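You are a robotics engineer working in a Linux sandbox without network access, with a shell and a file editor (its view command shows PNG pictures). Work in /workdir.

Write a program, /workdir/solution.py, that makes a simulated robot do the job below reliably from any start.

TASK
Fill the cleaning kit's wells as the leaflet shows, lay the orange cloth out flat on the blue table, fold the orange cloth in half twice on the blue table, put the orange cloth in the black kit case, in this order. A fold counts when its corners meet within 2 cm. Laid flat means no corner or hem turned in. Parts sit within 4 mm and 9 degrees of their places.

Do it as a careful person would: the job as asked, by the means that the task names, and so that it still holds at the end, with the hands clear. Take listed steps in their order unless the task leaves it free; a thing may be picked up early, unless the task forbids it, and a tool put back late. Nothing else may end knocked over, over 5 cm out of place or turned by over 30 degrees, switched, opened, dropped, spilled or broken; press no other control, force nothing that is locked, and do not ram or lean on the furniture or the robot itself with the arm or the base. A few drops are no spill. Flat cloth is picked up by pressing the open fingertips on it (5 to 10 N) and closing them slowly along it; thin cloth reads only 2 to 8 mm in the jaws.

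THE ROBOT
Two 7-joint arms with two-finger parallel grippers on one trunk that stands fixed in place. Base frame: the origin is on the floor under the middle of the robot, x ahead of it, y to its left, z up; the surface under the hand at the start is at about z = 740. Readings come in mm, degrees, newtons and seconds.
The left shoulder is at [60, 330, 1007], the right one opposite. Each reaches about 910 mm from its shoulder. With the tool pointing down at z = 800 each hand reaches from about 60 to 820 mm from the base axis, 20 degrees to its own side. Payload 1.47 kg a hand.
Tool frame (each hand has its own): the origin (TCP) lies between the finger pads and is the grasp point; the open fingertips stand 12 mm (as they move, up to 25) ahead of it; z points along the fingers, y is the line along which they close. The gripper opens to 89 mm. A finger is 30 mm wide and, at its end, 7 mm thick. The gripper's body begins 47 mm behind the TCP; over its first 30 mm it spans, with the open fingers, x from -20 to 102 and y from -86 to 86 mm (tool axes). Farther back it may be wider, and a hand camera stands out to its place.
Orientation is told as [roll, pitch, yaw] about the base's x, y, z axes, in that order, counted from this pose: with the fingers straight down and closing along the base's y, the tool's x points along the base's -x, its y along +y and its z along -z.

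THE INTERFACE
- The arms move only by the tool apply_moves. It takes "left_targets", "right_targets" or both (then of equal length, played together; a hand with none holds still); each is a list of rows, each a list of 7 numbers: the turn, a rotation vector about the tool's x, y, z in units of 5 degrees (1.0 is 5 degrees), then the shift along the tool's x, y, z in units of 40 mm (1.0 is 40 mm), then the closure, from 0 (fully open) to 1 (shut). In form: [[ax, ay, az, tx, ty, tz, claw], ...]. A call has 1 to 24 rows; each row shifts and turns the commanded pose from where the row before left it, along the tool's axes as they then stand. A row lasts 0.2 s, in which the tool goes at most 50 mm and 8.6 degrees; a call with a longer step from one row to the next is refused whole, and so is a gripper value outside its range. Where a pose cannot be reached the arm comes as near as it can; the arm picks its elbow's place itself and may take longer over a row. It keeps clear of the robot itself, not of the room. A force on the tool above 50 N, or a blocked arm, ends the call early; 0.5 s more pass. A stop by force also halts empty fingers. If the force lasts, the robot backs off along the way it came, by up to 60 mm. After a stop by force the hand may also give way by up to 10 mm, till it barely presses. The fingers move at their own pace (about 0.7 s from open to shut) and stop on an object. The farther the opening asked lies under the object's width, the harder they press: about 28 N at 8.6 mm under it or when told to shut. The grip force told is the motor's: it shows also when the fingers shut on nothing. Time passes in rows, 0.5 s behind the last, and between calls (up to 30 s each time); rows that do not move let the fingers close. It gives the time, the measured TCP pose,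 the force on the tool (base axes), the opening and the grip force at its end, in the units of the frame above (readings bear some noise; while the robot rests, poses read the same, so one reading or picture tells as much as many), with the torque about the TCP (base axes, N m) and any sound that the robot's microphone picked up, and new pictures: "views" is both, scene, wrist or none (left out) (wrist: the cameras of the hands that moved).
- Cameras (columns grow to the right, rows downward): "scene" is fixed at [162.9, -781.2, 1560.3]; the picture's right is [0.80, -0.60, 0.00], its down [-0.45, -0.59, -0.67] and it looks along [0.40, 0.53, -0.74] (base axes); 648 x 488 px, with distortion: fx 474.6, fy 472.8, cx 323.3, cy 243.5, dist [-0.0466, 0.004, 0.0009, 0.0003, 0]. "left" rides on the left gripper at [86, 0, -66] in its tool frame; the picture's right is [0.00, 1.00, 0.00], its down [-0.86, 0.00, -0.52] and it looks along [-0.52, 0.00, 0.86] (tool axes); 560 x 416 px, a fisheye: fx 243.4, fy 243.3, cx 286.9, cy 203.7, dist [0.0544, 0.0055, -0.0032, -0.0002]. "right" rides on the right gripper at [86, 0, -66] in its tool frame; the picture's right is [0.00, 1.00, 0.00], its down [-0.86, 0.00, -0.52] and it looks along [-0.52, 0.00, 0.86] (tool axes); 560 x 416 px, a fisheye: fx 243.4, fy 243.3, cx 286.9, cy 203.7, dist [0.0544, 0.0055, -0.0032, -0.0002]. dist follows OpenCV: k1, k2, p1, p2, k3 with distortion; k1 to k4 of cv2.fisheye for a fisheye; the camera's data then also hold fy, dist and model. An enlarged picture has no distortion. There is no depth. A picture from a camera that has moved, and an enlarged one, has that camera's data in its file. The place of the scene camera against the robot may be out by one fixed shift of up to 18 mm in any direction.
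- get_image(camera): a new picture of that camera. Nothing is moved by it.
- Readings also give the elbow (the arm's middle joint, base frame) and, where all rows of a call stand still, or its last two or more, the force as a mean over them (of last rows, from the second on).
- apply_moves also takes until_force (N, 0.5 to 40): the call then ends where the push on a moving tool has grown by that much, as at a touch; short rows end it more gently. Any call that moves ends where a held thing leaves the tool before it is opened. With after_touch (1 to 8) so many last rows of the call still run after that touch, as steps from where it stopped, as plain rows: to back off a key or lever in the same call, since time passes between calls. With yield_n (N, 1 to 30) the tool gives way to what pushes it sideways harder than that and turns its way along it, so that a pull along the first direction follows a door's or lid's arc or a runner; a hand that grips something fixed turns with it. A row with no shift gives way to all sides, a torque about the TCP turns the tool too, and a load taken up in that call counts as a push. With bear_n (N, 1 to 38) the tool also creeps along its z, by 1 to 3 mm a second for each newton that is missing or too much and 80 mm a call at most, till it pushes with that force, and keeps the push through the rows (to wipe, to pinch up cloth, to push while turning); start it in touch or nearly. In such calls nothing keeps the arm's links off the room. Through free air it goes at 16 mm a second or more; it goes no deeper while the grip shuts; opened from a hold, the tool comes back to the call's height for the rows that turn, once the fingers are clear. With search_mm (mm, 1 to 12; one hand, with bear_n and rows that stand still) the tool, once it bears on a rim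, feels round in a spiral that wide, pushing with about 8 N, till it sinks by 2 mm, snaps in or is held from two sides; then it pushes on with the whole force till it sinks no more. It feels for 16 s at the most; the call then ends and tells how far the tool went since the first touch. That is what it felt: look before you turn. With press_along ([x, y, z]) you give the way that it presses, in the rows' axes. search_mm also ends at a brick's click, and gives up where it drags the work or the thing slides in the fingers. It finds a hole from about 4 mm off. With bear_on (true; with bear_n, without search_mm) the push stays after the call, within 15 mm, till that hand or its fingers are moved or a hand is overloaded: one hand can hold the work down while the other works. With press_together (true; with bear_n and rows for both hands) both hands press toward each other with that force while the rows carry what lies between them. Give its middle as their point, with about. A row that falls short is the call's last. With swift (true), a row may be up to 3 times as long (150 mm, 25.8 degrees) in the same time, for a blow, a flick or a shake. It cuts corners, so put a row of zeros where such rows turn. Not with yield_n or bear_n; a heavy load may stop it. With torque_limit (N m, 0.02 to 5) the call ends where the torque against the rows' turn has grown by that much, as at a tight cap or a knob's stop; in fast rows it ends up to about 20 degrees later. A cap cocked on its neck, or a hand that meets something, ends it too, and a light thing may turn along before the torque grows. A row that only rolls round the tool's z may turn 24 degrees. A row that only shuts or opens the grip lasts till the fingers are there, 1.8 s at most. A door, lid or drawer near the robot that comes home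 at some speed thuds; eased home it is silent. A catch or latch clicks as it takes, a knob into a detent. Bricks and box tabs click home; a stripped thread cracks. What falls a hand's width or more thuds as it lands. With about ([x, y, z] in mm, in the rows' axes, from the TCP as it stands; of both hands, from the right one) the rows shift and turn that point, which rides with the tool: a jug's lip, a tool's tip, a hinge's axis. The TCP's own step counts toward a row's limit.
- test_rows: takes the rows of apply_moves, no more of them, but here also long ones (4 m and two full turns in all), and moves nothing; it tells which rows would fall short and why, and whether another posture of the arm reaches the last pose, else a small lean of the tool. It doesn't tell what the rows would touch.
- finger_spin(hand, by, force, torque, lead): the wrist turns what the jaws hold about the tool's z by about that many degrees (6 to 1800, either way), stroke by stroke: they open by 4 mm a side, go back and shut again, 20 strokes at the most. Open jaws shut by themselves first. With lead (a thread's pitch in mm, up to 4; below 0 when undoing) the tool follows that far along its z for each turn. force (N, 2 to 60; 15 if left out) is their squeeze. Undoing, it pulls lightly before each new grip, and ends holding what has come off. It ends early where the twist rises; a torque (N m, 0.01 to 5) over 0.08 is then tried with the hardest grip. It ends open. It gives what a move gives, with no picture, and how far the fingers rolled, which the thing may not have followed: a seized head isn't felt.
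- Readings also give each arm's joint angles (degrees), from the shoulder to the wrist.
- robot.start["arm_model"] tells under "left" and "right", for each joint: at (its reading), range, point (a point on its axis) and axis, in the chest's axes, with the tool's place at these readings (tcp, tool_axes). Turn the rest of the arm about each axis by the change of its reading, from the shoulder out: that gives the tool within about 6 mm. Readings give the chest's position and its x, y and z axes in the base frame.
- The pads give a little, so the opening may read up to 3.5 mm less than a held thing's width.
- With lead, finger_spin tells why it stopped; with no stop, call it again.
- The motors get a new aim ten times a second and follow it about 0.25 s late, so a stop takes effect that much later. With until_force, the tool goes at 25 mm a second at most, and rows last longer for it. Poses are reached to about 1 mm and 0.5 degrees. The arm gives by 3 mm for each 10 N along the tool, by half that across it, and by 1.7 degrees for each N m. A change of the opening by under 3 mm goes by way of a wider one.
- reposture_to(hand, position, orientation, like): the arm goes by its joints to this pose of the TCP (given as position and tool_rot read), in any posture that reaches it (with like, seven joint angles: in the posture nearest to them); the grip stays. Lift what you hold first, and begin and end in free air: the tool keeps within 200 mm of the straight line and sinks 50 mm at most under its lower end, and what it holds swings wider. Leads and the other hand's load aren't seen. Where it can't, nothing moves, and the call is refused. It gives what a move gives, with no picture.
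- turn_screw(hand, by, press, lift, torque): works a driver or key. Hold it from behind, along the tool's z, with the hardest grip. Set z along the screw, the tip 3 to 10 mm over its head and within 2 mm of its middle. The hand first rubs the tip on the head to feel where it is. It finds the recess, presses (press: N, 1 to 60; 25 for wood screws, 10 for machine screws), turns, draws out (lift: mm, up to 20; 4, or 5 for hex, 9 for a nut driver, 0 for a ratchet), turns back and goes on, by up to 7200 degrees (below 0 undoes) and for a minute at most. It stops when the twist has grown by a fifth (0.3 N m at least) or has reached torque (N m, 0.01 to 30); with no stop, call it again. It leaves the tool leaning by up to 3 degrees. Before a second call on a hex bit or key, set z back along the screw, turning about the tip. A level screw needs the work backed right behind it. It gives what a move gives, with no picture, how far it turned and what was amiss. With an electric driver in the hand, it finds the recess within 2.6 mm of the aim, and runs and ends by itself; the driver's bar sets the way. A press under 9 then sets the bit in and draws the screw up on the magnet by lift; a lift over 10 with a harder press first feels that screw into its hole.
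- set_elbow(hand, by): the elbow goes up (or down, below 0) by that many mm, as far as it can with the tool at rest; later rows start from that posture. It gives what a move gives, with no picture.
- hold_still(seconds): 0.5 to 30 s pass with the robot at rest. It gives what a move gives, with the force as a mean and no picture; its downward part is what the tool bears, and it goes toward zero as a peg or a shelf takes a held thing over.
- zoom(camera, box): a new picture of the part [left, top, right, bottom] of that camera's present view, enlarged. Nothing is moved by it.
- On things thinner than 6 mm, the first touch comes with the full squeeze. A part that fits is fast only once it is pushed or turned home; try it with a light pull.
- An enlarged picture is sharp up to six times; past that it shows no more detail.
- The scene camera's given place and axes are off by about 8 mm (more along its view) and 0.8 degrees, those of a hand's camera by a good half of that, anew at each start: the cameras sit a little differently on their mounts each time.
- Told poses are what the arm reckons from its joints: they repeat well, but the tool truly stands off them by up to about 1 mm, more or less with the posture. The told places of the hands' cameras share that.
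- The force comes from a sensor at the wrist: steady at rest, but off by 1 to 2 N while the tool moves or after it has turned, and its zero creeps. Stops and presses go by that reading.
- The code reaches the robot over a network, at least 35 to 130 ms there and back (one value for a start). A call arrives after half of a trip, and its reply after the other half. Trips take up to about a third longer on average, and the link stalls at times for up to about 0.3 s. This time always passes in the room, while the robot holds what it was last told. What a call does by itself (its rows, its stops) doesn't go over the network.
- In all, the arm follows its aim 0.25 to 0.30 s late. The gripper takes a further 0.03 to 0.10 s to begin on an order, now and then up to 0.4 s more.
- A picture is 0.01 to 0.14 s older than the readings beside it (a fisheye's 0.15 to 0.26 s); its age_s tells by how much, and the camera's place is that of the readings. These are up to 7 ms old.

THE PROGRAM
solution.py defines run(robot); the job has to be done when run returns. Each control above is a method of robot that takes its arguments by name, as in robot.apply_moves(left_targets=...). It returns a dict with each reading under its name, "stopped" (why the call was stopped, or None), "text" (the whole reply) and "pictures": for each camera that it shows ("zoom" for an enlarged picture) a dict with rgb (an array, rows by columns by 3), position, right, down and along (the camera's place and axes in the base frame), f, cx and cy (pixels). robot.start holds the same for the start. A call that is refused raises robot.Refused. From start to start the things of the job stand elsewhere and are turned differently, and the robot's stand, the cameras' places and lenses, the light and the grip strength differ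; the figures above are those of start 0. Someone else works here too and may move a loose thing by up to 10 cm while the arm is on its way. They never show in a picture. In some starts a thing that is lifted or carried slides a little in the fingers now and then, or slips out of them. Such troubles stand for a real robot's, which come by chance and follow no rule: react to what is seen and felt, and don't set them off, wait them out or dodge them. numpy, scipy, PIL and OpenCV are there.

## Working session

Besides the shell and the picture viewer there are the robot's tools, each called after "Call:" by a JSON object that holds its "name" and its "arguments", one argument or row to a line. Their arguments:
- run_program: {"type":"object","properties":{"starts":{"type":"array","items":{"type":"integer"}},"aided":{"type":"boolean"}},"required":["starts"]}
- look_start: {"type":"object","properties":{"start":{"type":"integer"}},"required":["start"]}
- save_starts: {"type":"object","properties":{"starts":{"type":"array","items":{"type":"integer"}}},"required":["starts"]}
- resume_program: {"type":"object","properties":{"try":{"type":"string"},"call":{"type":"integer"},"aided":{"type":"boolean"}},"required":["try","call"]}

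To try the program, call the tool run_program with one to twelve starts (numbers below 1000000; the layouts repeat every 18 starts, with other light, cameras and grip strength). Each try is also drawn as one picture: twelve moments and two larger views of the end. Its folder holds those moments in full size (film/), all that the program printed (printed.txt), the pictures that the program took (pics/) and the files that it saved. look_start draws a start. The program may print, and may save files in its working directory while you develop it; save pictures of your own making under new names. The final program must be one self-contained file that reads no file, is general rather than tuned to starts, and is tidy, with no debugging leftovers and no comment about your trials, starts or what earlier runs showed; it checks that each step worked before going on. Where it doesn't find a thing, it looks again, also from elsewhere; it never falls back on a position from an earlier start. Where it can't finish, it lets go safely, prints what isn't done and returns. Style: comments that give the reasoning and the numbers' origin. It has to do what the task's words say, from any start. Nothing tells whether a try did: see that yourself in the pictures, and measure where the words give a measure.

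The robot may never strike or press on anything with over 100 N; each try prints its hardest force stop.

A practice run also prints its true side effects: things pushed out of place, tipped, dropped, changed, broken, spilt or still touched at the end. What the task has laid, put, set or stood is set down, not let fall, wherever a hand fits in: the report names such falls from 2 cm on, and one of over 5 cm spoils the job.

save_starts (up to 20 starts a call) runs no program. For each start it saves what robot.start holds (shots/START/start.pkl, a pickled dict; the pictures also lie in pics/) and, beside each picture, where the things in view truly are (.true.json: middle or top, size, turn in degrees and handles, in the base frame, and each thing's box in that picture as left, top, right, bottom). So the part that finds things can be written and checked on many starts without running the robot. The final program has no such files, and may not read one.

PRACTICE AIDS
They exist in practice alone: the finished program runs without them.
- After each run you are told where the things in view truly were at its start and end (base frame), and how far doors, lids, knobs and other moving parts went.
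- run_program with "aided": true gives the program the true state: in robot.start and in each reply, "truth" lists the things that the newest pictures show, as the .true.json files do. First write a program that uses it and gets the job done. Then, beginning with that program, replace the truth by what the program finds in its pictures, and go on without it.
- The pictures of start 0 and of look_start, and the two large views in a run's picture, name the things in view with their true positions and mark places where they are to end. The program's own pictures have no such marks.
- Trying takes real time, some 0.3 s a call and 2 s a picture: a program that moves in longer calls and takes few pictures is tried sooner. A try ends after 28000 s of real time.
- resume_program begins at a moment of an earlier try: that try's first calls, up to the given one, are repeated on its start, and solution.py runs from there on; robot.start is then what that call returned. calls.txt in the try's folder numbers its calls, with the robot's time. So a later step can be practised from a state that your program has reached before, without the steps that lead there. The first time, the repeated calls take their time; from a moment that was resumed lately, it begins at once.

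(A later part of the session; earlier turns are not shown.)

```bash
cd /workdir && ls && wc -l src/*.py dev/*.py && cat build.sh
```

```text
__pycache__
build.sh
dev
pics
runs
shots
solution.py
src
start0
   208 src/p1_base.py
   204 src/p2_eyes.py
   300 src/p3_kit.py
   328 src/p4_cloth.py
    12 src/p5_run.py
   135 dev/base.py
    51 dev/calib.py
    51 dev/cam.py
    34 dev/dbg.py
    12 dev/draw.py
    28 dev/exp.py
    15 dev/mont.py
    52 dev/shim.py
  1052 dev/sol.py
    14 dev/t1.py
    31 dev/t2.py
    21 dev/t3.py
    18 dev/watch.py
  2566 total
#!/bin/bash
cd /workdir; cat src/p[1-5]_*.py > dev/sol.py
if [ "$1" = final ]; then cp dev/sol.py solution.py; else cat dev/sol.py $1 dev/shim.py > solution.py; fi
python3 -m py_compile solution.py; python3 -m pyflakes dev/sol.py 2>/dev/null; wc -l dev/sol.py
```

```bash
cd /workdir && cat src/p1_base.py
```

```text
"""Fill the cleaning kit, lay the orange cloth flat, fold it twice and put it in the case.

All seeing is done with the two wrist cameras, which are first calibrated on the grain of
the table. Lengths are in mm and angles in degrees, in the base frame.
"""
from collections import namedtuple
from itertools import combinations, permutations

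import cv2
import numpy as np
from scipy.ndimage import gaussian_filter1d, map_coordinates
from scipy.optimize import least_squares
from scipy.spatial.transform import Rotation as Rot

HANDS = ('left', 'right')
TABLE_Z = 740.0
MAX_GAP = 89.0
UP = np.array([0.0, 0.0, 1.0])
DOWN = np.diag([-1.0, 1.0, -1.0])  # the tool's axes at roll = pitch = yaw = 0
SHOULDER = {'left': np.array([60.0, 330.0, 1007.0]), 'right': np.array([60.0, -330.0, 1007.0])}


class Setback(Exception):
    """A step did not go as planned; the caller looks again or gives up."""


# ---------------------------------------------------------------------------- geometry

def norm(v):
    return np.linalg.norm(v, axis=-1)


def unit(v):
    v = np.asarray(v, float)
    return v / np.maximum(norm(v), 1e-9)[..., None]


def heading(v):
    return float(np.degrees(np.arctan2(v[1], v[0])))


def direction(angle):
    return np.stack([np.cos(np.radians(angle)), np.sin(np.radians(angle))], -1)


def left_of(v):
    return np.stack([-v[..., 1], v[..., 0]], -1)


def turned(v, angle):
    return np.asarray(v, float) @ direction(np.array([angle, angle + 90.0]))


def wrap(angle, period=360.0):
    return (angle + period / 2) % period - period / 2


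def at(xy, z):
    """The point or points xy at the height z."""
    xy = np.asarray(xy, float)[..., :2]
    return np.concatenate([xy, np.full(xy.shape[:-1] + (1,), z)], -1)


def square(centre, half, z=TABLE_Z):
    return at([np.add(centre[:2], (i, j)) for i in (-half, 0, half) for j in (-half, 0, half)], z)


def pose(point, yaw, lean=(0.0, 0.0)):
    """A tool pose [x, y, z, yaw, lean x, lean y].

    The yaw is not wrapped, so that it also tells how the last joint is wound. The fingers
    close along the heading yaw + 90 and point off the vertical toward the lean.
    """
    return np.array([*point[:3], yaw, *lean], float)


def lean_matrix(lean):
    return Rot.from_rotvec([lean[1], -lean[0], 0.0], degrees=True).as_matrix()


def tool_axes(q):
    return lean_matrix(q[4:]) @ Rot.from_euler('z', q[3], degrees=True).as_matrix() @ DOWN


def tip_length(gap):
    """How far the fingertips stand ahead of the TCP, as measured by touching the table."""
    return float(np.interp(gap, [0, 15, 30, 50, 70, 89], [24.6, 25.2, 25.2, 22.9, 18.8, 12.3]))


def mid_yaw(hand, point):
    """The yaw at which the last joint is in the middle of its range of 175 either way."""
    return 180.0 + heading(point[:2] - SHOULDER[hand][:2])


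def stretch(hand, q):
    """Shoulder to wrist. By the arm model the wrist lies 247 behind the TCP and 76 aside."""
    z = tool_axes(q)[:, 2]
    v = q[:3] - 247.0 * z - SHOULDER[hand]
    return float(np.hypot(v @ z, norm(v - (v @ z) * z) - 76.0))


def within_reach(hand, q):
    """The pose, leant away from the shoulder till the arm is 25 short of its full 649."""
    q = np.array(q, float)
    for _ in range(45):
        if stretch(hand, q) > 624.0:
            q[4:] += unit(q[:2] - SHOULDER[hand][:2])
    return q


# -------------------------------------------------------------------------------- arms

class Arms:
    """Moves the hands through poses in the base frame and keeps the newest readings."""

    def __init__(self, robot):
        self.robot = robot
        self.state = dict(robot.hold_still(seconds=0.5))
        self.opening = {hand: self.gap(hand) for hand in HANDS}

    def gap(self, hand):
        return self.state[hand + '_finger_gap']

    def torque(self, hand):
        return np.array(self.state[hand + '_torque'], float)

    def tcp(self, hand):
        return np.array(self.state[hand + '_position'], float)

    def axes(self, hand):
        return Rot.from_euler('xyz', self.state[hand + '_tool_rot'], degrees=True).as_matrix() @ DOWN

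    def pose(self, hand):
        point, axes = self.tcp(hand), self.axes(hand)
        lean = unit(axes[:2, 2]) * np.degrees(np.arccos(np.clip(-axes[2, 2], -1, 1)))
        yaw = heading((lean_matrix(lean).T @ axes @ DOWN)[:, 0])
        last_joint = self.state[hand + '_joint angles'][6]
        wound = mid_yaw(hand, point) + (last_joint if hand == 'left' else -last_joint)
        return pose(point, wound + wrap(yaw - wound), lean)

    def rows(self, paths, step, turn, gaps):
        """Rows of at most `step` mm and `turn` degrees that keep the hands in time."""
        dense = {hand: [self.pose(hand)] for hand in paths}
        for goals in zip(*(np.atleast_2d(path) for path in paths.values())):
            ways = [within_reach(hand, goal) - dense[hand][-1] for hand, goal in zip(paths, goals)]
            count = max(max(norm(w[:3]) / step, (abs(w[3]) + norm(w[4:])) / turn) for w in ways)
            shares = np.linspace(0, 1, max(int(np.ceil(count)), 1) + 1)[1:]
            for hand, way in zip(paths, ways):
                dense[hand] += list(dense[hand][-1] + np.outer(shares, way))
        rows = {hand: [] for hand in paths}
        for hand, poses in dense.items():
            openings = np.linspace(self.opening[hand], gaps.get(hand, self.opening[hand]), len(poses))
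            for a, b, gap in zip(poses, poses[1:], openings[1:]):
                back = tool_axes(a).T
                spin = Rot.from_matrix(back @ tool_axes(b)).as_rotvec(degrees=True)
                rows[hand].append([*spin / 5, *back @ (b[:3] - a[:3]) / 40, self.claw(gap)])
        return rows

    @staticmethod
    def claw(gap):
        return np.clip(1 - gap / MAX_GAP, 0, 1)

    def play(self, rows, **options):
        """Send the rows, 24 to a call. Gives the reason if they were cut short."""
        for first in range(0, len(next(iter(rows.values()))), 24):
            chunk = {hand: np.array(r[first:first + 24], float) for hand, r in rows.items()}
            targets = {hand + '_targets': r.tolist() for hand, r in chunk.items()}
            self.state.update(self.robot.apply_moves(**targets, **options))
            self.opening.update({hand: (1 - r[-1, 6]) * MAX_GAP for hand, r in chunk.items()})
            if self.state['stopped']:
                break
        return self.state['stopped']

    def feel(self, paths, step=45.0, turn=8.0, gaps=None, **options):
        """A move that may well be stopped, as by a touch."""
        return self.play(self.rows(paths, step, turn, gaps or {}), **options)

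    def move(self, paths, **options):
        """A move that has to arrive."""
        stopped = self.feel(paths, **options)
        if stopped:
            raise Setback(stopped)

    def shifted(self, hand, xy=(0.0, 0.0), z=0.0):
        return self.pose(hand) + [xy[0], xy[1], z, 0, 0, 0]

    def grip(self, gaps, rows=1, **options):
        """Set the openings with the hands at rest."""
        ramps = {hand: np.linspace(self.opening[hand], gap, rows + 1)[1:] for hand, gap in gaps.items()}
        still = {hand: [[0] * 6 + [self.claw(g)] for g in ramp] for hand, ramp in ramps.items()}
        return self.play(still, **options)

    def travel(self, goals, height=TABLE_Z + 135, **options):
        """Up, across and down. At 135 the fingertips pass 20 over the tallest part."""
        paths = {}
        for hand, goal in goals.items():
            paths[hand] = np.array([self.pose(hand), goal, goal])
            paths[hand][:2, 2] = np.maximum(paths[hand][:2, 2], height)
        self.move(paths, **options)

    def reposture(self, hand, q):
        """Go to a pose in the plain elbow-up posture, from which rows reach the whole table."""
        sign = -1 if hand == 'left' else 1
        middle = mid_yaw(hand, q)
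        like = np.array([sign * (middle - 180), -10, 0, 120, 0, 70, sign * (middle - q[3])])
        angles = Rot.from_matrix(tool_axes(q) @ DOWN).as_euler('xyz', degrees=True)
        self.state.update(self.robot.reposture_to(
            hand=hand, position=q[:3].tolist(), orientation=angles.tolist(), like=like.tolist()))
```

```bash
cd /workdir && cat src/p2_eyes.py
```

```text
# ----------------------------------------------------------------------------- cameras

TABLE_RGB = np.array([80.0, 115.0, 175.0])  # pictures are balanced so that the table has this colour
COLOURS = {  # ranges of hue, saturation and value in balanced pictures
    'table': ((205, 232), (0.32, 0.75), (0.42, 1.0)),
    'cap blue': ((223, 250), (0.55, 1.0), (0.35, 1.0)),
    'green': ((95, 178), (0.35, 1.0), (0.12, 1.0)),
    'amber': ((35, 60), (0.50, 1.0), (0.20, 1.0)),
    'orange': ((-25, 34), (0.20, 1.0), (0.10, 1.0)),
    'white': ((-60, 300), (0.0, 0.25), (0.55, 1.0)),
    'dark': ((-60, 300), (0.0, 0.30), (0.0, 0.52)),
}


def coloured(rgb, name):
    hsv = cv2.cvtColor(cv2.GaussianBlur(rgb, (0, 0), 0.8).astype(np.float32) / 255, cv2.COLOR_RGB2HSV)
    hsv[..., 0] = (hsv[..., 0] + 60) % 360 - 60
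    low, high = np.array(COLOURS[name], np.float32).T
    return np.all((hsv >= low) & (hsv <= high), -1)


def disc(radius):
    return cv2.getStructuringElement(cv2.MORPH_ELLIPSE, (2 * radius + 1,) * 2)


def camera_axes(pic):
    return np.array([pic['right'], pic['down'], pic['along']], float)


def project(pic, points):
    x, y, z = np.moveaxis((np.asarray(points, float) - pic['position']) @ camera_axes(pic).T, -1, 0)
    if pic.get('model') == 'fisheye':
        radius = np.maximum(np.hypot(x, y), 1e-9)
        angle = np.arctan2(radius, z)
        scale = angle * np.polyval([*pic['dist'][::-1], 1.0], angle ** 2) / radius
    else:
        scale = 1 / np.maximum(z, 1.0)
    return np.stack([pic['cx'] + pic['f'] * x * scale, pic['cy'] + pic.get('fy', pic['f']) * y * scale], -1)


def rays(pic, pixels):
    return unit(at((np.asarray(pixels) - [pic['cx'], pic['cy']]) / pic['f'], 1.0) @ camera_axes(pic))


def on_plane(pic, pixels, z):
    way = rays(pic, pixels)
    return pic['position'] + way * (z - pic['position'][2]) / way[..., 2:]


def remounted(pic, mount):
    """The picture with its camera shifted (mount[:3]) and turned (mount[3:]) in its own axes."""
    axes = camera_axes(pic)
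    right, down, along = Rot.from_rotvec(mount[3:], degrees=True).as_matrix().T @ axes
    return dict(pic, position=pic['position'] + mount[:3] @ axes, right=right, down=down, along=along)


class Grid:
    """A square patch of a level plane; rows run along x and columns along y."""

    def __init__(self, centre, half, cell=1.0):
        self.cell = cell
        self.origin = np.asarray(centre[:2], float) - half
        self.xy = self.point(np.moveaxis(np.indices((int(2 * half / cell) + 1,) * 2), 0, -1))

    def point(self, index):
        return self.origin + np.asarray(index) * self.cell

    def draw(self, pic, z=TABLE_Z, image=None):
        """The picture, or an image made from it, as it falls on the plane at height z."""
        pixels = project(pic, at(self.xy, z)).clip(-9, 9999).astype(np.float32)
        image = pic['rgb'] if image is None else image.astype(np.float32)
        return cv2.remap(image, pixels, None, cv2.INTER_LINEAR)

    def seen(self, pic, z=TABLE_Z):
        return self.draw(pic, z, np.ones(pic['rgb'].shape[:2])) > 0.99

    def share(self, pic, colour, z=TABLE_Z):
        return self.draw(pic, z, coloured(pic['rgb'], colour))

    def read(self, image, points):
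        index = np.moveaxis((np.asarray(points) - self.origin) / self.cell, -1, 0)
        return map_coordinates(image, index, order=1, mode='nearest')


def table_matches(first, second, grid):
    """Pixel pairs at which two pictures show the same patch of the bare table."""
    size, reach = 24, 26  # half a patch, and twice the shift that an ill-mounted camera causes
    bare, grain = [], []
    for pic in (first, second):
        mask = cv2.erode((cv2.blur(grid.share(pic, 'table'), (7, 7)) > 0.5).astype(np.float32), disc(6))
        rgb = np.log(grid.draw(pic) + np.float32(8))
        tint = rgb[..., 0] - rgb[..., 2]  # shows the mottling, but not the arms' shadows
        mean = cv2.GaussianBlur(tint * mask, (0, 0), 8) / (cv2.GaussianBlur(mask, (0, 0), 8) + 1e-6)
        grain.append((cv2.GaussianBlur(tint, (0, 0), 1) - mean) * mask)
        bare.append(mask)
    edge, pairs = size + reach, []
    for i in range(edge, len(grid.xy) - edge, size):
        for j in range(edge, len(grid.xy) - edge, size):
            patch = np.s_[i - size:i + size + 1, j - size:j + size + 1]
            if min(mask[patch].mean() for mask in bare) < 0.97:
                continue
            around = grain[1][i - edge:i + edge + 1, j - edge:j + edge + 1]
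            score = cv2.matchTemplate(around, grain[0][patch], cv2.TM_CCOEFF_NORMED)
            _, best, _, (col, row) = cv2.minMaxLoc(score)
            if best > 0.5 and 0 < min(row, col) and max(row, col) < 2 * reach:
                before, _, after = np.array([score[row - 1:row + 2, col], score[row, col - 1:col + 2]]).T
                peak = (row, col) + 0.5 * (after - before) / (2 * best - before - after + 1e-9)
                places = at(grid.point([(i, j), peak - reach + (i, j)]), TABLE_Z)
                pairs.append([project(first, places[0]), project(second, places[1])])
    return np.array(pairs).reshape(-1, 2, 2)


def mismatch(first, second, pairs):
    return (on_plane(first, pairs[:, 0], TABLE_Z) - on_plane(second, pairs[:, 1], TABLE_Z))[:, :2].ravel()


def robust_fit(misfit, start):
    rough = least_squares(misfit, start, loss='soft_l1', f_scale=0.5).x
    return least_squares(misfit, rough, loss='cauchy', f_scale=0.7).x


class Eyes:
    """Takes enlarged wrist pictures, corrected for the camera's mount and colour cast."""

    def __init__(self, arms):
        self.arms = arms
        self.mount = {hand: np.zeros(6) for hand in HANDS}
        self.gain = {hand: np.ones(3) for hand in HANDS}
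        self.lens = {}  # each camera's data, in its tool's frame
        for hand in HANDS:
            pic, axes = arms.robot.get_image(camera=hand)['pictures'][hand], arms.axes(hand)
            right, down, along = camera_axes(pic) @ axes
            place = (pic['position'] - arms.tcp(hand)) @ axes
            self.lens[hand] = dict(pic, position=place, right=right, down=down, along=along)

    def shot(self, hand, points):
        """A picture that just holds these points."""
        lens = self.lens[hand]
        pixels = project(lens, (points - self.arms.tcp(hand)) @ self.arms.axes(hand))
        size = np.array(lens['rgb'].shape[1::-1])
        low = np.clip(pixels.min(0), 0, size - 20)
        box = [int(v) for v in (*low, *np.clip(pixels.max(0), low + 20, size))]
        pic = self.arms.robot.zoom(camera=hand, box=box)['pictures']['zoom']
        return self.corrected(hand, pic)

    def corrected(self, hand, pic):
        rgb = np.clip(pic['rgb'] * self.gain[hand], 0, 255).astype(np.uint8)
        return remounted(dict(pic, rgb=rgb), self.mount[hand])

    def over(self, hand, xy, height, yaw=180.0, tilt=13.0):
        """The pose that puts the camera at that height over xy.

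        The fingers hide the lower part of the view; a tilt of 13 centres the rest on xy.
        """
        q = pose(at(xy, TABLE_Z + height), yaw, -tilt * direction(yaw))
        q[:3] -= tool_axes(q) @ self.lens[hand]['position']
        return q

    def stations(self, hand, xy, height, spread):
        """Three poses in a triangle over xy, so that height shows as parallax in any direction."""
        poses = [self.over(hand, xy + spread * np.array(offset), height, tilt=tilt)
                 for offset, tilt in (((0, -1), 13), ((-1.4, 0), 27), ((0, 1), 13))]
        return poses if self.arms.tcp(hand)[1] < xy[1] else poses[::-1]

    def views(self, hand, xy, half, height=450.0):
        pics = []
        for q in self.stations(hand, np.asarray(xy[:2], float), height, 0.27 * height):
            self.arms.travel({hand: q}, gaps={hand: MAX_GAP})
            pics.append(self.shot(hand, square(xy, half)))
        return pics

    def calibrate(self):
        """Find the mount errors that make four views of the table agree. Gives the views."""
        centre = {'left': np.array([520.0, 260.0]), 'right': np.array([540.0, -200.0])}
        pics = {hand: [] for hand in HANDS}
        for aside, turn, height in ((0, -90, 450), (-120, 0, 450), (120, 0, 450), (0, 90, 340)):
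            goals = {hand: self.over(hand, centre[hand] + (0, aside), height, 180 + sign * turn)
                     for hand, sign in zip(HANDS, (1, -1))}
            if not pics['left']:
                for hand in HANDS:
                    self.arms.reposture(hand, goals[hand])
            self.arms.move(goals, gaps=dict.fromkeys(HANDS, MAX_GAP))
            for hand in HANDS:
                pics[hand].append(self.shot(hand, square(centre[hand], 0.7 * height)))
        for hand in HANDS:
            table = np.concatenate([pic['rgb'][coloured(pic['rgb'], 'table')] for pic in pics[hand]])
            if len(table) < 10000:
                raise Setback('the blue table is not in view')
            self.gain[hand] = TABLE_RGB / np.median(table, 0)
            self.mount[hand] = self.best_mount(pics[hand], Grid(centre[hand], 280))
        return {hand: [self.corrected(hand, pic) for pic in pics[hand]] for hand in HANDS}

    @staticmethod
    def best_mount(pics, grid):
        matches = [(a, b, table_matches(a, b, grid)) for a, b in combinations(pics, 2)]

        def misfit(mount):
            gaps = [mismatch(remounted(a, mount), remounted(b, mount), pairs) for a, b, pairs in matches]
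            # The mounts are said to be off by some 5 mm and half a degree.
            return np.concatenate(gaps + [mount / [10, 10, 10, 1, 1, 1]])

        return robust_fit(misfit, np.zeros(6))
```

```bash
cd /workdir && cat src/p3_kit.py
```

```text
# --------------------------------------------------------------------------------- kit

# The kit's sizes were triangulated from wrist pictures. The case's frame has its origin in
# the middle of the case and its first axis pointing from the tray to the wells.
CASE_HALF = np.array([140.0, 102.0])
TRAY_MIDDLE, TRAY_HALF = np.array([-36.0, 0.0]), 97.0
INSERT_MIDDLE, INSERT_HALF = np.array([100.5, 0.0]), np.array([38.0, 100.0])
FLOOR_Z, INSERT_Z, RIM_Z = TABLE_Z + 4, TABLE_Z + 28, TABLE_Z + 30

# half: of its footprint. grip: the TCP's height over its foot, which keeps the fingertips
# above the insert. mark: the colour that tells it from afar, with that patch's least and
# greatest area and its height. top: the colour and area of the patch in the middle of its top.
Part = namedtuple('Part', 'name round half height grip well mark mark_area mark_height top top_area')
PARTS = (  # in the leaflet's order
    Part('solvent bottle', True, (17, 17), 87, 61, (102, 62), 'cap blue', (140, 600), 81, 'cap blue', 250),
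    Part('swab tube', True, (11.5, 11.5), 82, 63, (102, 2), 'amber', (110, 1900), 35, 'dark', 410),
    Part('reel cleaner', False, (28, 14), 72, 62, (102, -60), 'green', (800, 6000), 36, 'white', 270),
)


def outline(middle, half, is_round=False):
    """Points some 4 mm apart round a circle or rectangle, and the outward normals there."""
    if is_round:
        normals = direction(np.arange(0, 360, 12))
        return middle + normals * half[0], normals
    points, normals = [], []
    for normal in direction(np.arange(0, 360, 90)):
        length = abs(left_of(normal)) @ half - 4
        for along in np.arange(-length, length + 1, 4):
            points.append(middle + normal * half + along * left_of(normal))
            normals.append(normal)
    return np.array(points), np.array(normals)


class Case(namedtuple('Case', 'xy yaw')):
    def point(self, local):
        return self.xy + turned(local, self.yaw)

    def distance(self, points):
        """How far the points lie outside the case."""
        return norm(np.maximum(abs(turned(points - self.xy, -self.yaw)) - CASE_HALF, 0))

    def fitted(self, pics, reach, only=None):
        """Fit the pale insert's edges, or with the yaw kept the rim of one part's well only."""
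        rims = [outline(np.array(p.well), np.add(p.half, 0.6), p.round) for p in ([only] if only else PARTS)]
        edges = [(p, -n) for p, n in rims] + ([] if only else [outline(INSERT_MIDDLE, INSERT_HALF)])
        local, darkward = (np.concatenate(e) for e in zip(*edges))
        case = self
        for span in (reach, reach / 2, 2.5):
            steps = np.arange(-span, span, 0.25)
            points, normals = case.point(local), turned(darkward, case.yaw)
            lines = at(points[:, None] + steps[:, None] * normals[:, None], INSERT_Z)
            pale = np.concatenate([map_coordinates(pic['rgb'].min(2).astype(float),
                                                   project(pic, lines).T[::-1], order=1, mode='nearest').T
                                   for pic in pics])
            drop = -gaussian_filter1d(pale, 2, order=1) / 0.25
            clear = drop.max(1) > 10  # grey levels per mm; the grain makes less than half of that
            if clear.mean() < 0.3:
                return None
            lever = np.radians(np.sum(left_of(points - case.xy) * normals, 1)) * (only is None)
            effect = np.tile(np.column_stack([normals, lever]), (len(pics), 1))[clear]
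            found = steps[drop.argmax(1)][clear]
            change = robust_fit(lambda c: np.append(effect @ c - found, 0.01 * c), np.zeros(3))
            case = Case(case.xy + change[:2], case.yaw + change[2])
        return case if np.sum(abs(effect @ change - found) < 1.5) > 0.35 * len(clear) else None


def find_case(pics, centre):
    """Match a dark tray beside a pale insert, with table all round, at every place and yaw."""
    grid = Grid(centre, 400, 4.0)
    seen = np.maximum(sum(grid.seen(pic, INSERT_Z).astype(np.float32) for pic in pics), 1)
    shares = [sum(grid.share(pic, colour, INSERT_Z) for pic in pics) / seen
              for colour in ('dark', 'white', 'table')]
    best, case = 0.2, None
    for yaw in range(0, 360, 5):
        local = turned(Grid((0, 0), 200, grid.cell).xy, -yaw)
        outside = np.max(abs(local) - CASE_HALF, -1)
        zones = (np.all(abs(local - TRAY_MIDDLE) < TRAY_HALF, -1),
                 np.all(abs(local - INSERT_MIDDLE) < INSERT_HALF, -1), (outside > 4) & (outside < 24))
        score = np.prod([cv2.filter2D(share, -1, zone / zone.sum(), borderType=cv2.BORDER_CONSTANT)
                         for share, zone in zip(shares, zones)], 0)
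        if score.max() > best:
            best, case = score.max(), Case(grid.xy.reshape(-1, 2)[score.argmax()], yaw)
    return case and case.fitted(pics, 14)


def find_mark(pics, part):
    """Triangulate the part's mark. The drawings on the leaflet are too small to pass for it."""
    sightings = []
    for number, pic in enumerate(pics):
        mask = cv2.morphologyEx(coloured(pic['rgb'], part.mark).astype(np.uint8), cv2.MORPH_OPEN, disc(1))
        _, _, stats, middles = cv2.connectedComponentsWithStats(cv2.morphologyEx(mask, cv2.MORPH_CLOSE, disc(5)))
        for label in np.argsort(-stats[1:, cv2.CC_STAT_AREA])[:6] + 1:
            way = rays(pic, middles[label])
            solid_angle = stats[label, cv2.CC_STAT_AREA] * (way @ pic['along']) ** 3 / pic['f'] ** 2
            sightings.append((number, pic['position'], np.eye(3) - np.outer(way, way), solid_angle))
    best, mark = 0.0, None
    for group in (*combinations(sightings, 2), *combinations(sightings, 3)):
        numbers, origins, across, solid_angles = (np.array(column) for column in zip(*group))
        if len(set(numbers)) < len(group):
            continue
        point = np.linalg.lstsq(across.sum(0), np.einsum('nij,nj->i', across, origins), rcond=None)[0]
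        miss = norm(np.einsum('nij,nj->ni', across, point - origins)).max()
        areas = solid_angles * norm(point - origins) ** 2
        fits = (miss < 10 and -5 < point[2] - TABLE_Z < 125 and areas.min() > 0.2 * part.mark_area[0]
                and part.mark_area[0] < areas.max() < part.mark_area[1])
        score = np.sqrt(areas).sum() * (1 - miss / 30)
        if fits and score > best:
            best, mark = score, point
    return mark


def patch_near(grid, mask, xy, area):
    """The middle and the heading of the nearest patch of about that area, if there is one."""
    count, labels, stats, _ = cv2.connectedComponentsWithStats(mask.astype(np.uint8))
    patches = [grid.xy[labels == label] for label in range(1, count)
               if 0.55 < stats[label, cv2.CC_STAT_AREA] * grid.cell ** 2 / area < 2.2]
    if not patches:
        return None
    points = min(patches, key=lambda p: norm(p.mean(0) - xy))
    return points.mean(0), heading(np.linalg.eigh(np.cov(points.T))[1][:, 1])


class Table:
    """Where the table top is free: places that some picture shows bare or under the cloth."""

    def __init__(self, pics):
        self.grid = Grid((550, 50), 640, 4.0)
        self.free = np.zeros(self.grid.xy.shape[:2], bool)
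        self.add(pics)

    def add(self, pics):
        for pic in pics:
            self.free |= self.grid.share(pic, 'table') + self.grid.share(pic, 'orange') > 0.5

    def clearance(self, case):
        """A map of the distance to the table's edge and the leaflet; case and parts don't count."""
        free = (self.free | (case.distance(self.grid.xy) < 20)).astype(np.uint8)
        free = cv2.morphologyEx(cv2.medianBlur(free, 5), cv2.MORPH_CLOSE, disc(10))
        return cv2.distanceTransform(free, cv2.DIST_L2, 5) * self.grid.cell


class Kit:
    """Stands the three parts in their wells with the right hand."""
    HAND = 'right'
    SEARCH = np.array([(560, -180), (520, -360), (560, 20), (660, -220)], float)  # covers its reach

    def __init__(self, arms, eyes, table):
        self.arms, self.eyes, self.table = arms, eyes, table
        self.case, self.marks = None, {}

    def survey(self):
        """Find the case and the parts afresh, since any of them may have been moved."""
        pics, case, self.marks = [], None, {}
        for centre in self.SEARCH:
            pics = pics[-2:] + self.eyes.views(self.HAND, centre, 330)
            self.table.add(pics[-3:])
            case = case or find_case(pics[-3:], centre)
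            for part in PARTS:
                mark = None if part in self.marks else find_mark(pics, part)
                if mark is not None:
                    self.marks[part] = mark
            if case and len(self.marks) == len(PARTS):
                break
        if not case:
            raise Setback('the kit case is not to be seen')
        self.case = case

    def seated(self, part):
        return part in self.marks and norm(self.marks[part][:2] - self.case.point(part.well)) < 18

    def fill(self):
        for _ in range(12):
            self.survey()
            missing = [part for part in PARTS if not self.seated(part)]
            found = [part for part in missing if part in self.marks]
            if not found:
                break
            try:
                self.insert(found[0], self.pick(found[0]))
            except Setback as setback:
                print(f'{found[0].name}: {setback}')
                self.put_back(found[0])
        if missing:
            raise Setback('not in its well: ' + ', '.join(part.name for part in missing))

    def top(self, part, xy):
        """The middle and heading of the part's top, as the camera sees it from where it is."""
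        z = self.foot(xy) + part.height
        pic, grid = self.eyes.shot(self.HAND, square(xy, 45, z)), Grid(xy, 45, 0.3)
        mask = cv2.morphologyEx(grid.share(pic, part.top, z), cv2.MORPH_OPEN, disc(8)) > 0.5
        found = patch_near(grid, mask, xy, part.top_area)
        if not found:
            raise Setback('it is no longer where it was seen')
        return found

    def still_there(self, part, xy):
        """Whether the part's colour shows where it should, and hardly anywhere else near by."""
        levels = (self.foot(xy), self.foot(xy) + part.height)
        pic = self.eyes.shot(self.HAND, np.vstack([square(xy, 45, z) for z in levels]))
        ring = outline(xy, [norm(part.half)], True)[0]
        hull = cv2.convexHull(project(pic, np.vstack([at(ring, z) for z in levels])).astype(np.int32))
        mask = coloured(pic['rgb'], part.mark)
        inside = cv2.fillConvexPoly(np.zeros(mask.shape, np.uint8), hull, 1) & mask
        return inside.mean() > max(0.003, 0.7 * mask.mean())

    def foot(self, xy):
        """The height of what a part at xy stands on."""
        if self.case.distance(xy) > 0:
            return TABLE_Z
        on_insert = turned(xy - self.case.xy, -self.case.yaw)[0] > INSERT_MIDDLE[0] - INSERT_HALF[0]
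        return INSERT_Z if on_insert else FLOOR_Z

    def room(self, part, xy, yaw, gap):
        """How much room the hand has there, counted up to 20 mm."""
        # In the hand's own plan: the knuckles stand 30 outside the pads, the camera 102 to one side.
        knuckles = xy + turned(outline(np.zeros(2), np.array([15, gap / 2 + 30]))[0], yaw)
        body = xy + turned([(-102, 20), (-102, -20), (45, 0)], yaw)
        room = self.table.grid.read(self.table.clearance(self.case), np.vstack([knuckles, body])).min()
        for other, mark in self.marks.items():
            if other != part:
                room = min(room, norm(knuckles - mark[:2]).min() - other.half[0])
        return min(room, 20.0)

    def pick(self, part):
        """Lift the part. Gives the hand's yaw against the part's long side."""
        arms, hand = self.arms, self.HAND
        xy = self.marks[part][:2]
        foot = self.foot(xy)
        for _ in range(3):  # from straight above, an error of height doesn't shift the top
            arms.travel({hand: self.eyes.over(hand, xy, foot - TABLE_Z + 225, tilt=0)})
            before, (xy, long_side) = xy, self.top(part, xy)
            if norm(xy - before) < 6:
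                break
        # Each grip is a yaw and the width that it closes on; the jaws open 9 mm wider a side.
        if part.round:
            grips = [(yaw, 2 * part.half[0]) for yaw in range(75, 286, 15)]
        else:
            grips = [(180 + wrap(long_side + turn, 180), 2 * half) for turn, half in zip((90, 0), part.half)]
        yaw, width = max(grips, key=lambda g: self.room(part, xy, g[0], g[1] + 18) - abs(g[0] - 180) / 40 - g[1] / 8)
        arms.travel({hand: pose(at(xy, foot + part.height + 38), yaw)}, gaps={hand: width + 18})
        if not self.still_there(part, xy):
            raise Setback('it was moved')
        arms.move({hand: pose(at(xy, foot + part.grip), yaw)}, step=10, until_force=6)
        arms.grip({hand: 0})
        if abs(arms.gap(hand) - width + 1) > 5:
            arms.grip({hand: width + 18})
            raise Setback('the fingers did not close on it')
        arms.move({hand: arms.shifted(hand, z=TABLE_Z + 105 - foot)}, step=25)  # clears the seated bottle by 14
        return yaw - long_side

    def insert(self, part, twist):
        arms, hand = self.arms, self.HAND

        def yaw():
            return 180.0 if part.round else 180 + wrap(self.case.yaw + twist + 45, 180) - 45

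        for _ in range(3):
            well = self.case.point(part.well)
            above = self.eyes.over(hand, well, 0, yaw(), tilt=0)
            above[2] = TABLE_Z + 105 + part.grip
            arms.move({hand: above}, step=30)
            pic = self.eyes.shot(hand, square(well, 110, INSERT_Z))
            case = self.case.fitted([pic], 10)
            case = case and case.fitted([pic], 3, only=part)
            if not case:
                raise Setback('the case is no longer where it was seen')
            self.case = case
            if norm(case.point(part.well) - well) < 6:
                break
        well = self.case.point(part.well)
        arms.move({hand: [pose(at(well, above[2]), yaw()), pose(at(well, INSERT_Z + part.grip + 16), yaw())]}, step=25)
        home = FLOOR_Z + part.grip
        for _ in range(8):
            free = arms.torque(hand)
            arms.feel({hand: pose(at(well, home - 12), yaw())}, step=3, until_force=4)
            arms.grip({hand: 0}, rows=4, bear_n=7)
            if arms.tcp(hand)[2] < home + 12:
                return self.let_go()
            # It stands on the rim. The torque tells on which side, and the play is about 1.5 mm.
            contact = left_of((arms.torque(hand) - free)[:2])
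            well = well - 1.3 * unit(contact)
            arms.move({hand: pose(at(well, arms.tcp(hand)[2] + 6), yaw())})
        raise Setback('it did not go into its well')

    def let_go(self):
        self.arms.grip({self.HAND: self.arms.gap(self.HAND) + 14})
        self.arms.move({self.HAND: self.arms.shifted(self.HAND, z=70)}, step=20)

    def put_back(self, part):
        """After a setback, stand what the hand still holds where it came from."""
        arms, hand = self.arms, self.HAND
        if arms.opening[hand] < 1 and arms.gap(hand) > 10:
            xy, yaw = self.marks[part][:2], arms.pose(hand)[3]
            z = self.foot(xy) + part.grip
            arms.travel({hand: pose(at(xy, z + 25), yaw)}, height=TABLE_Z + 105 + part.grip, step=30)
            arms.feel({hand: pose(at(xy, z - 10), yaw)}, step=3, until_force=4)
            self.let_go()
```

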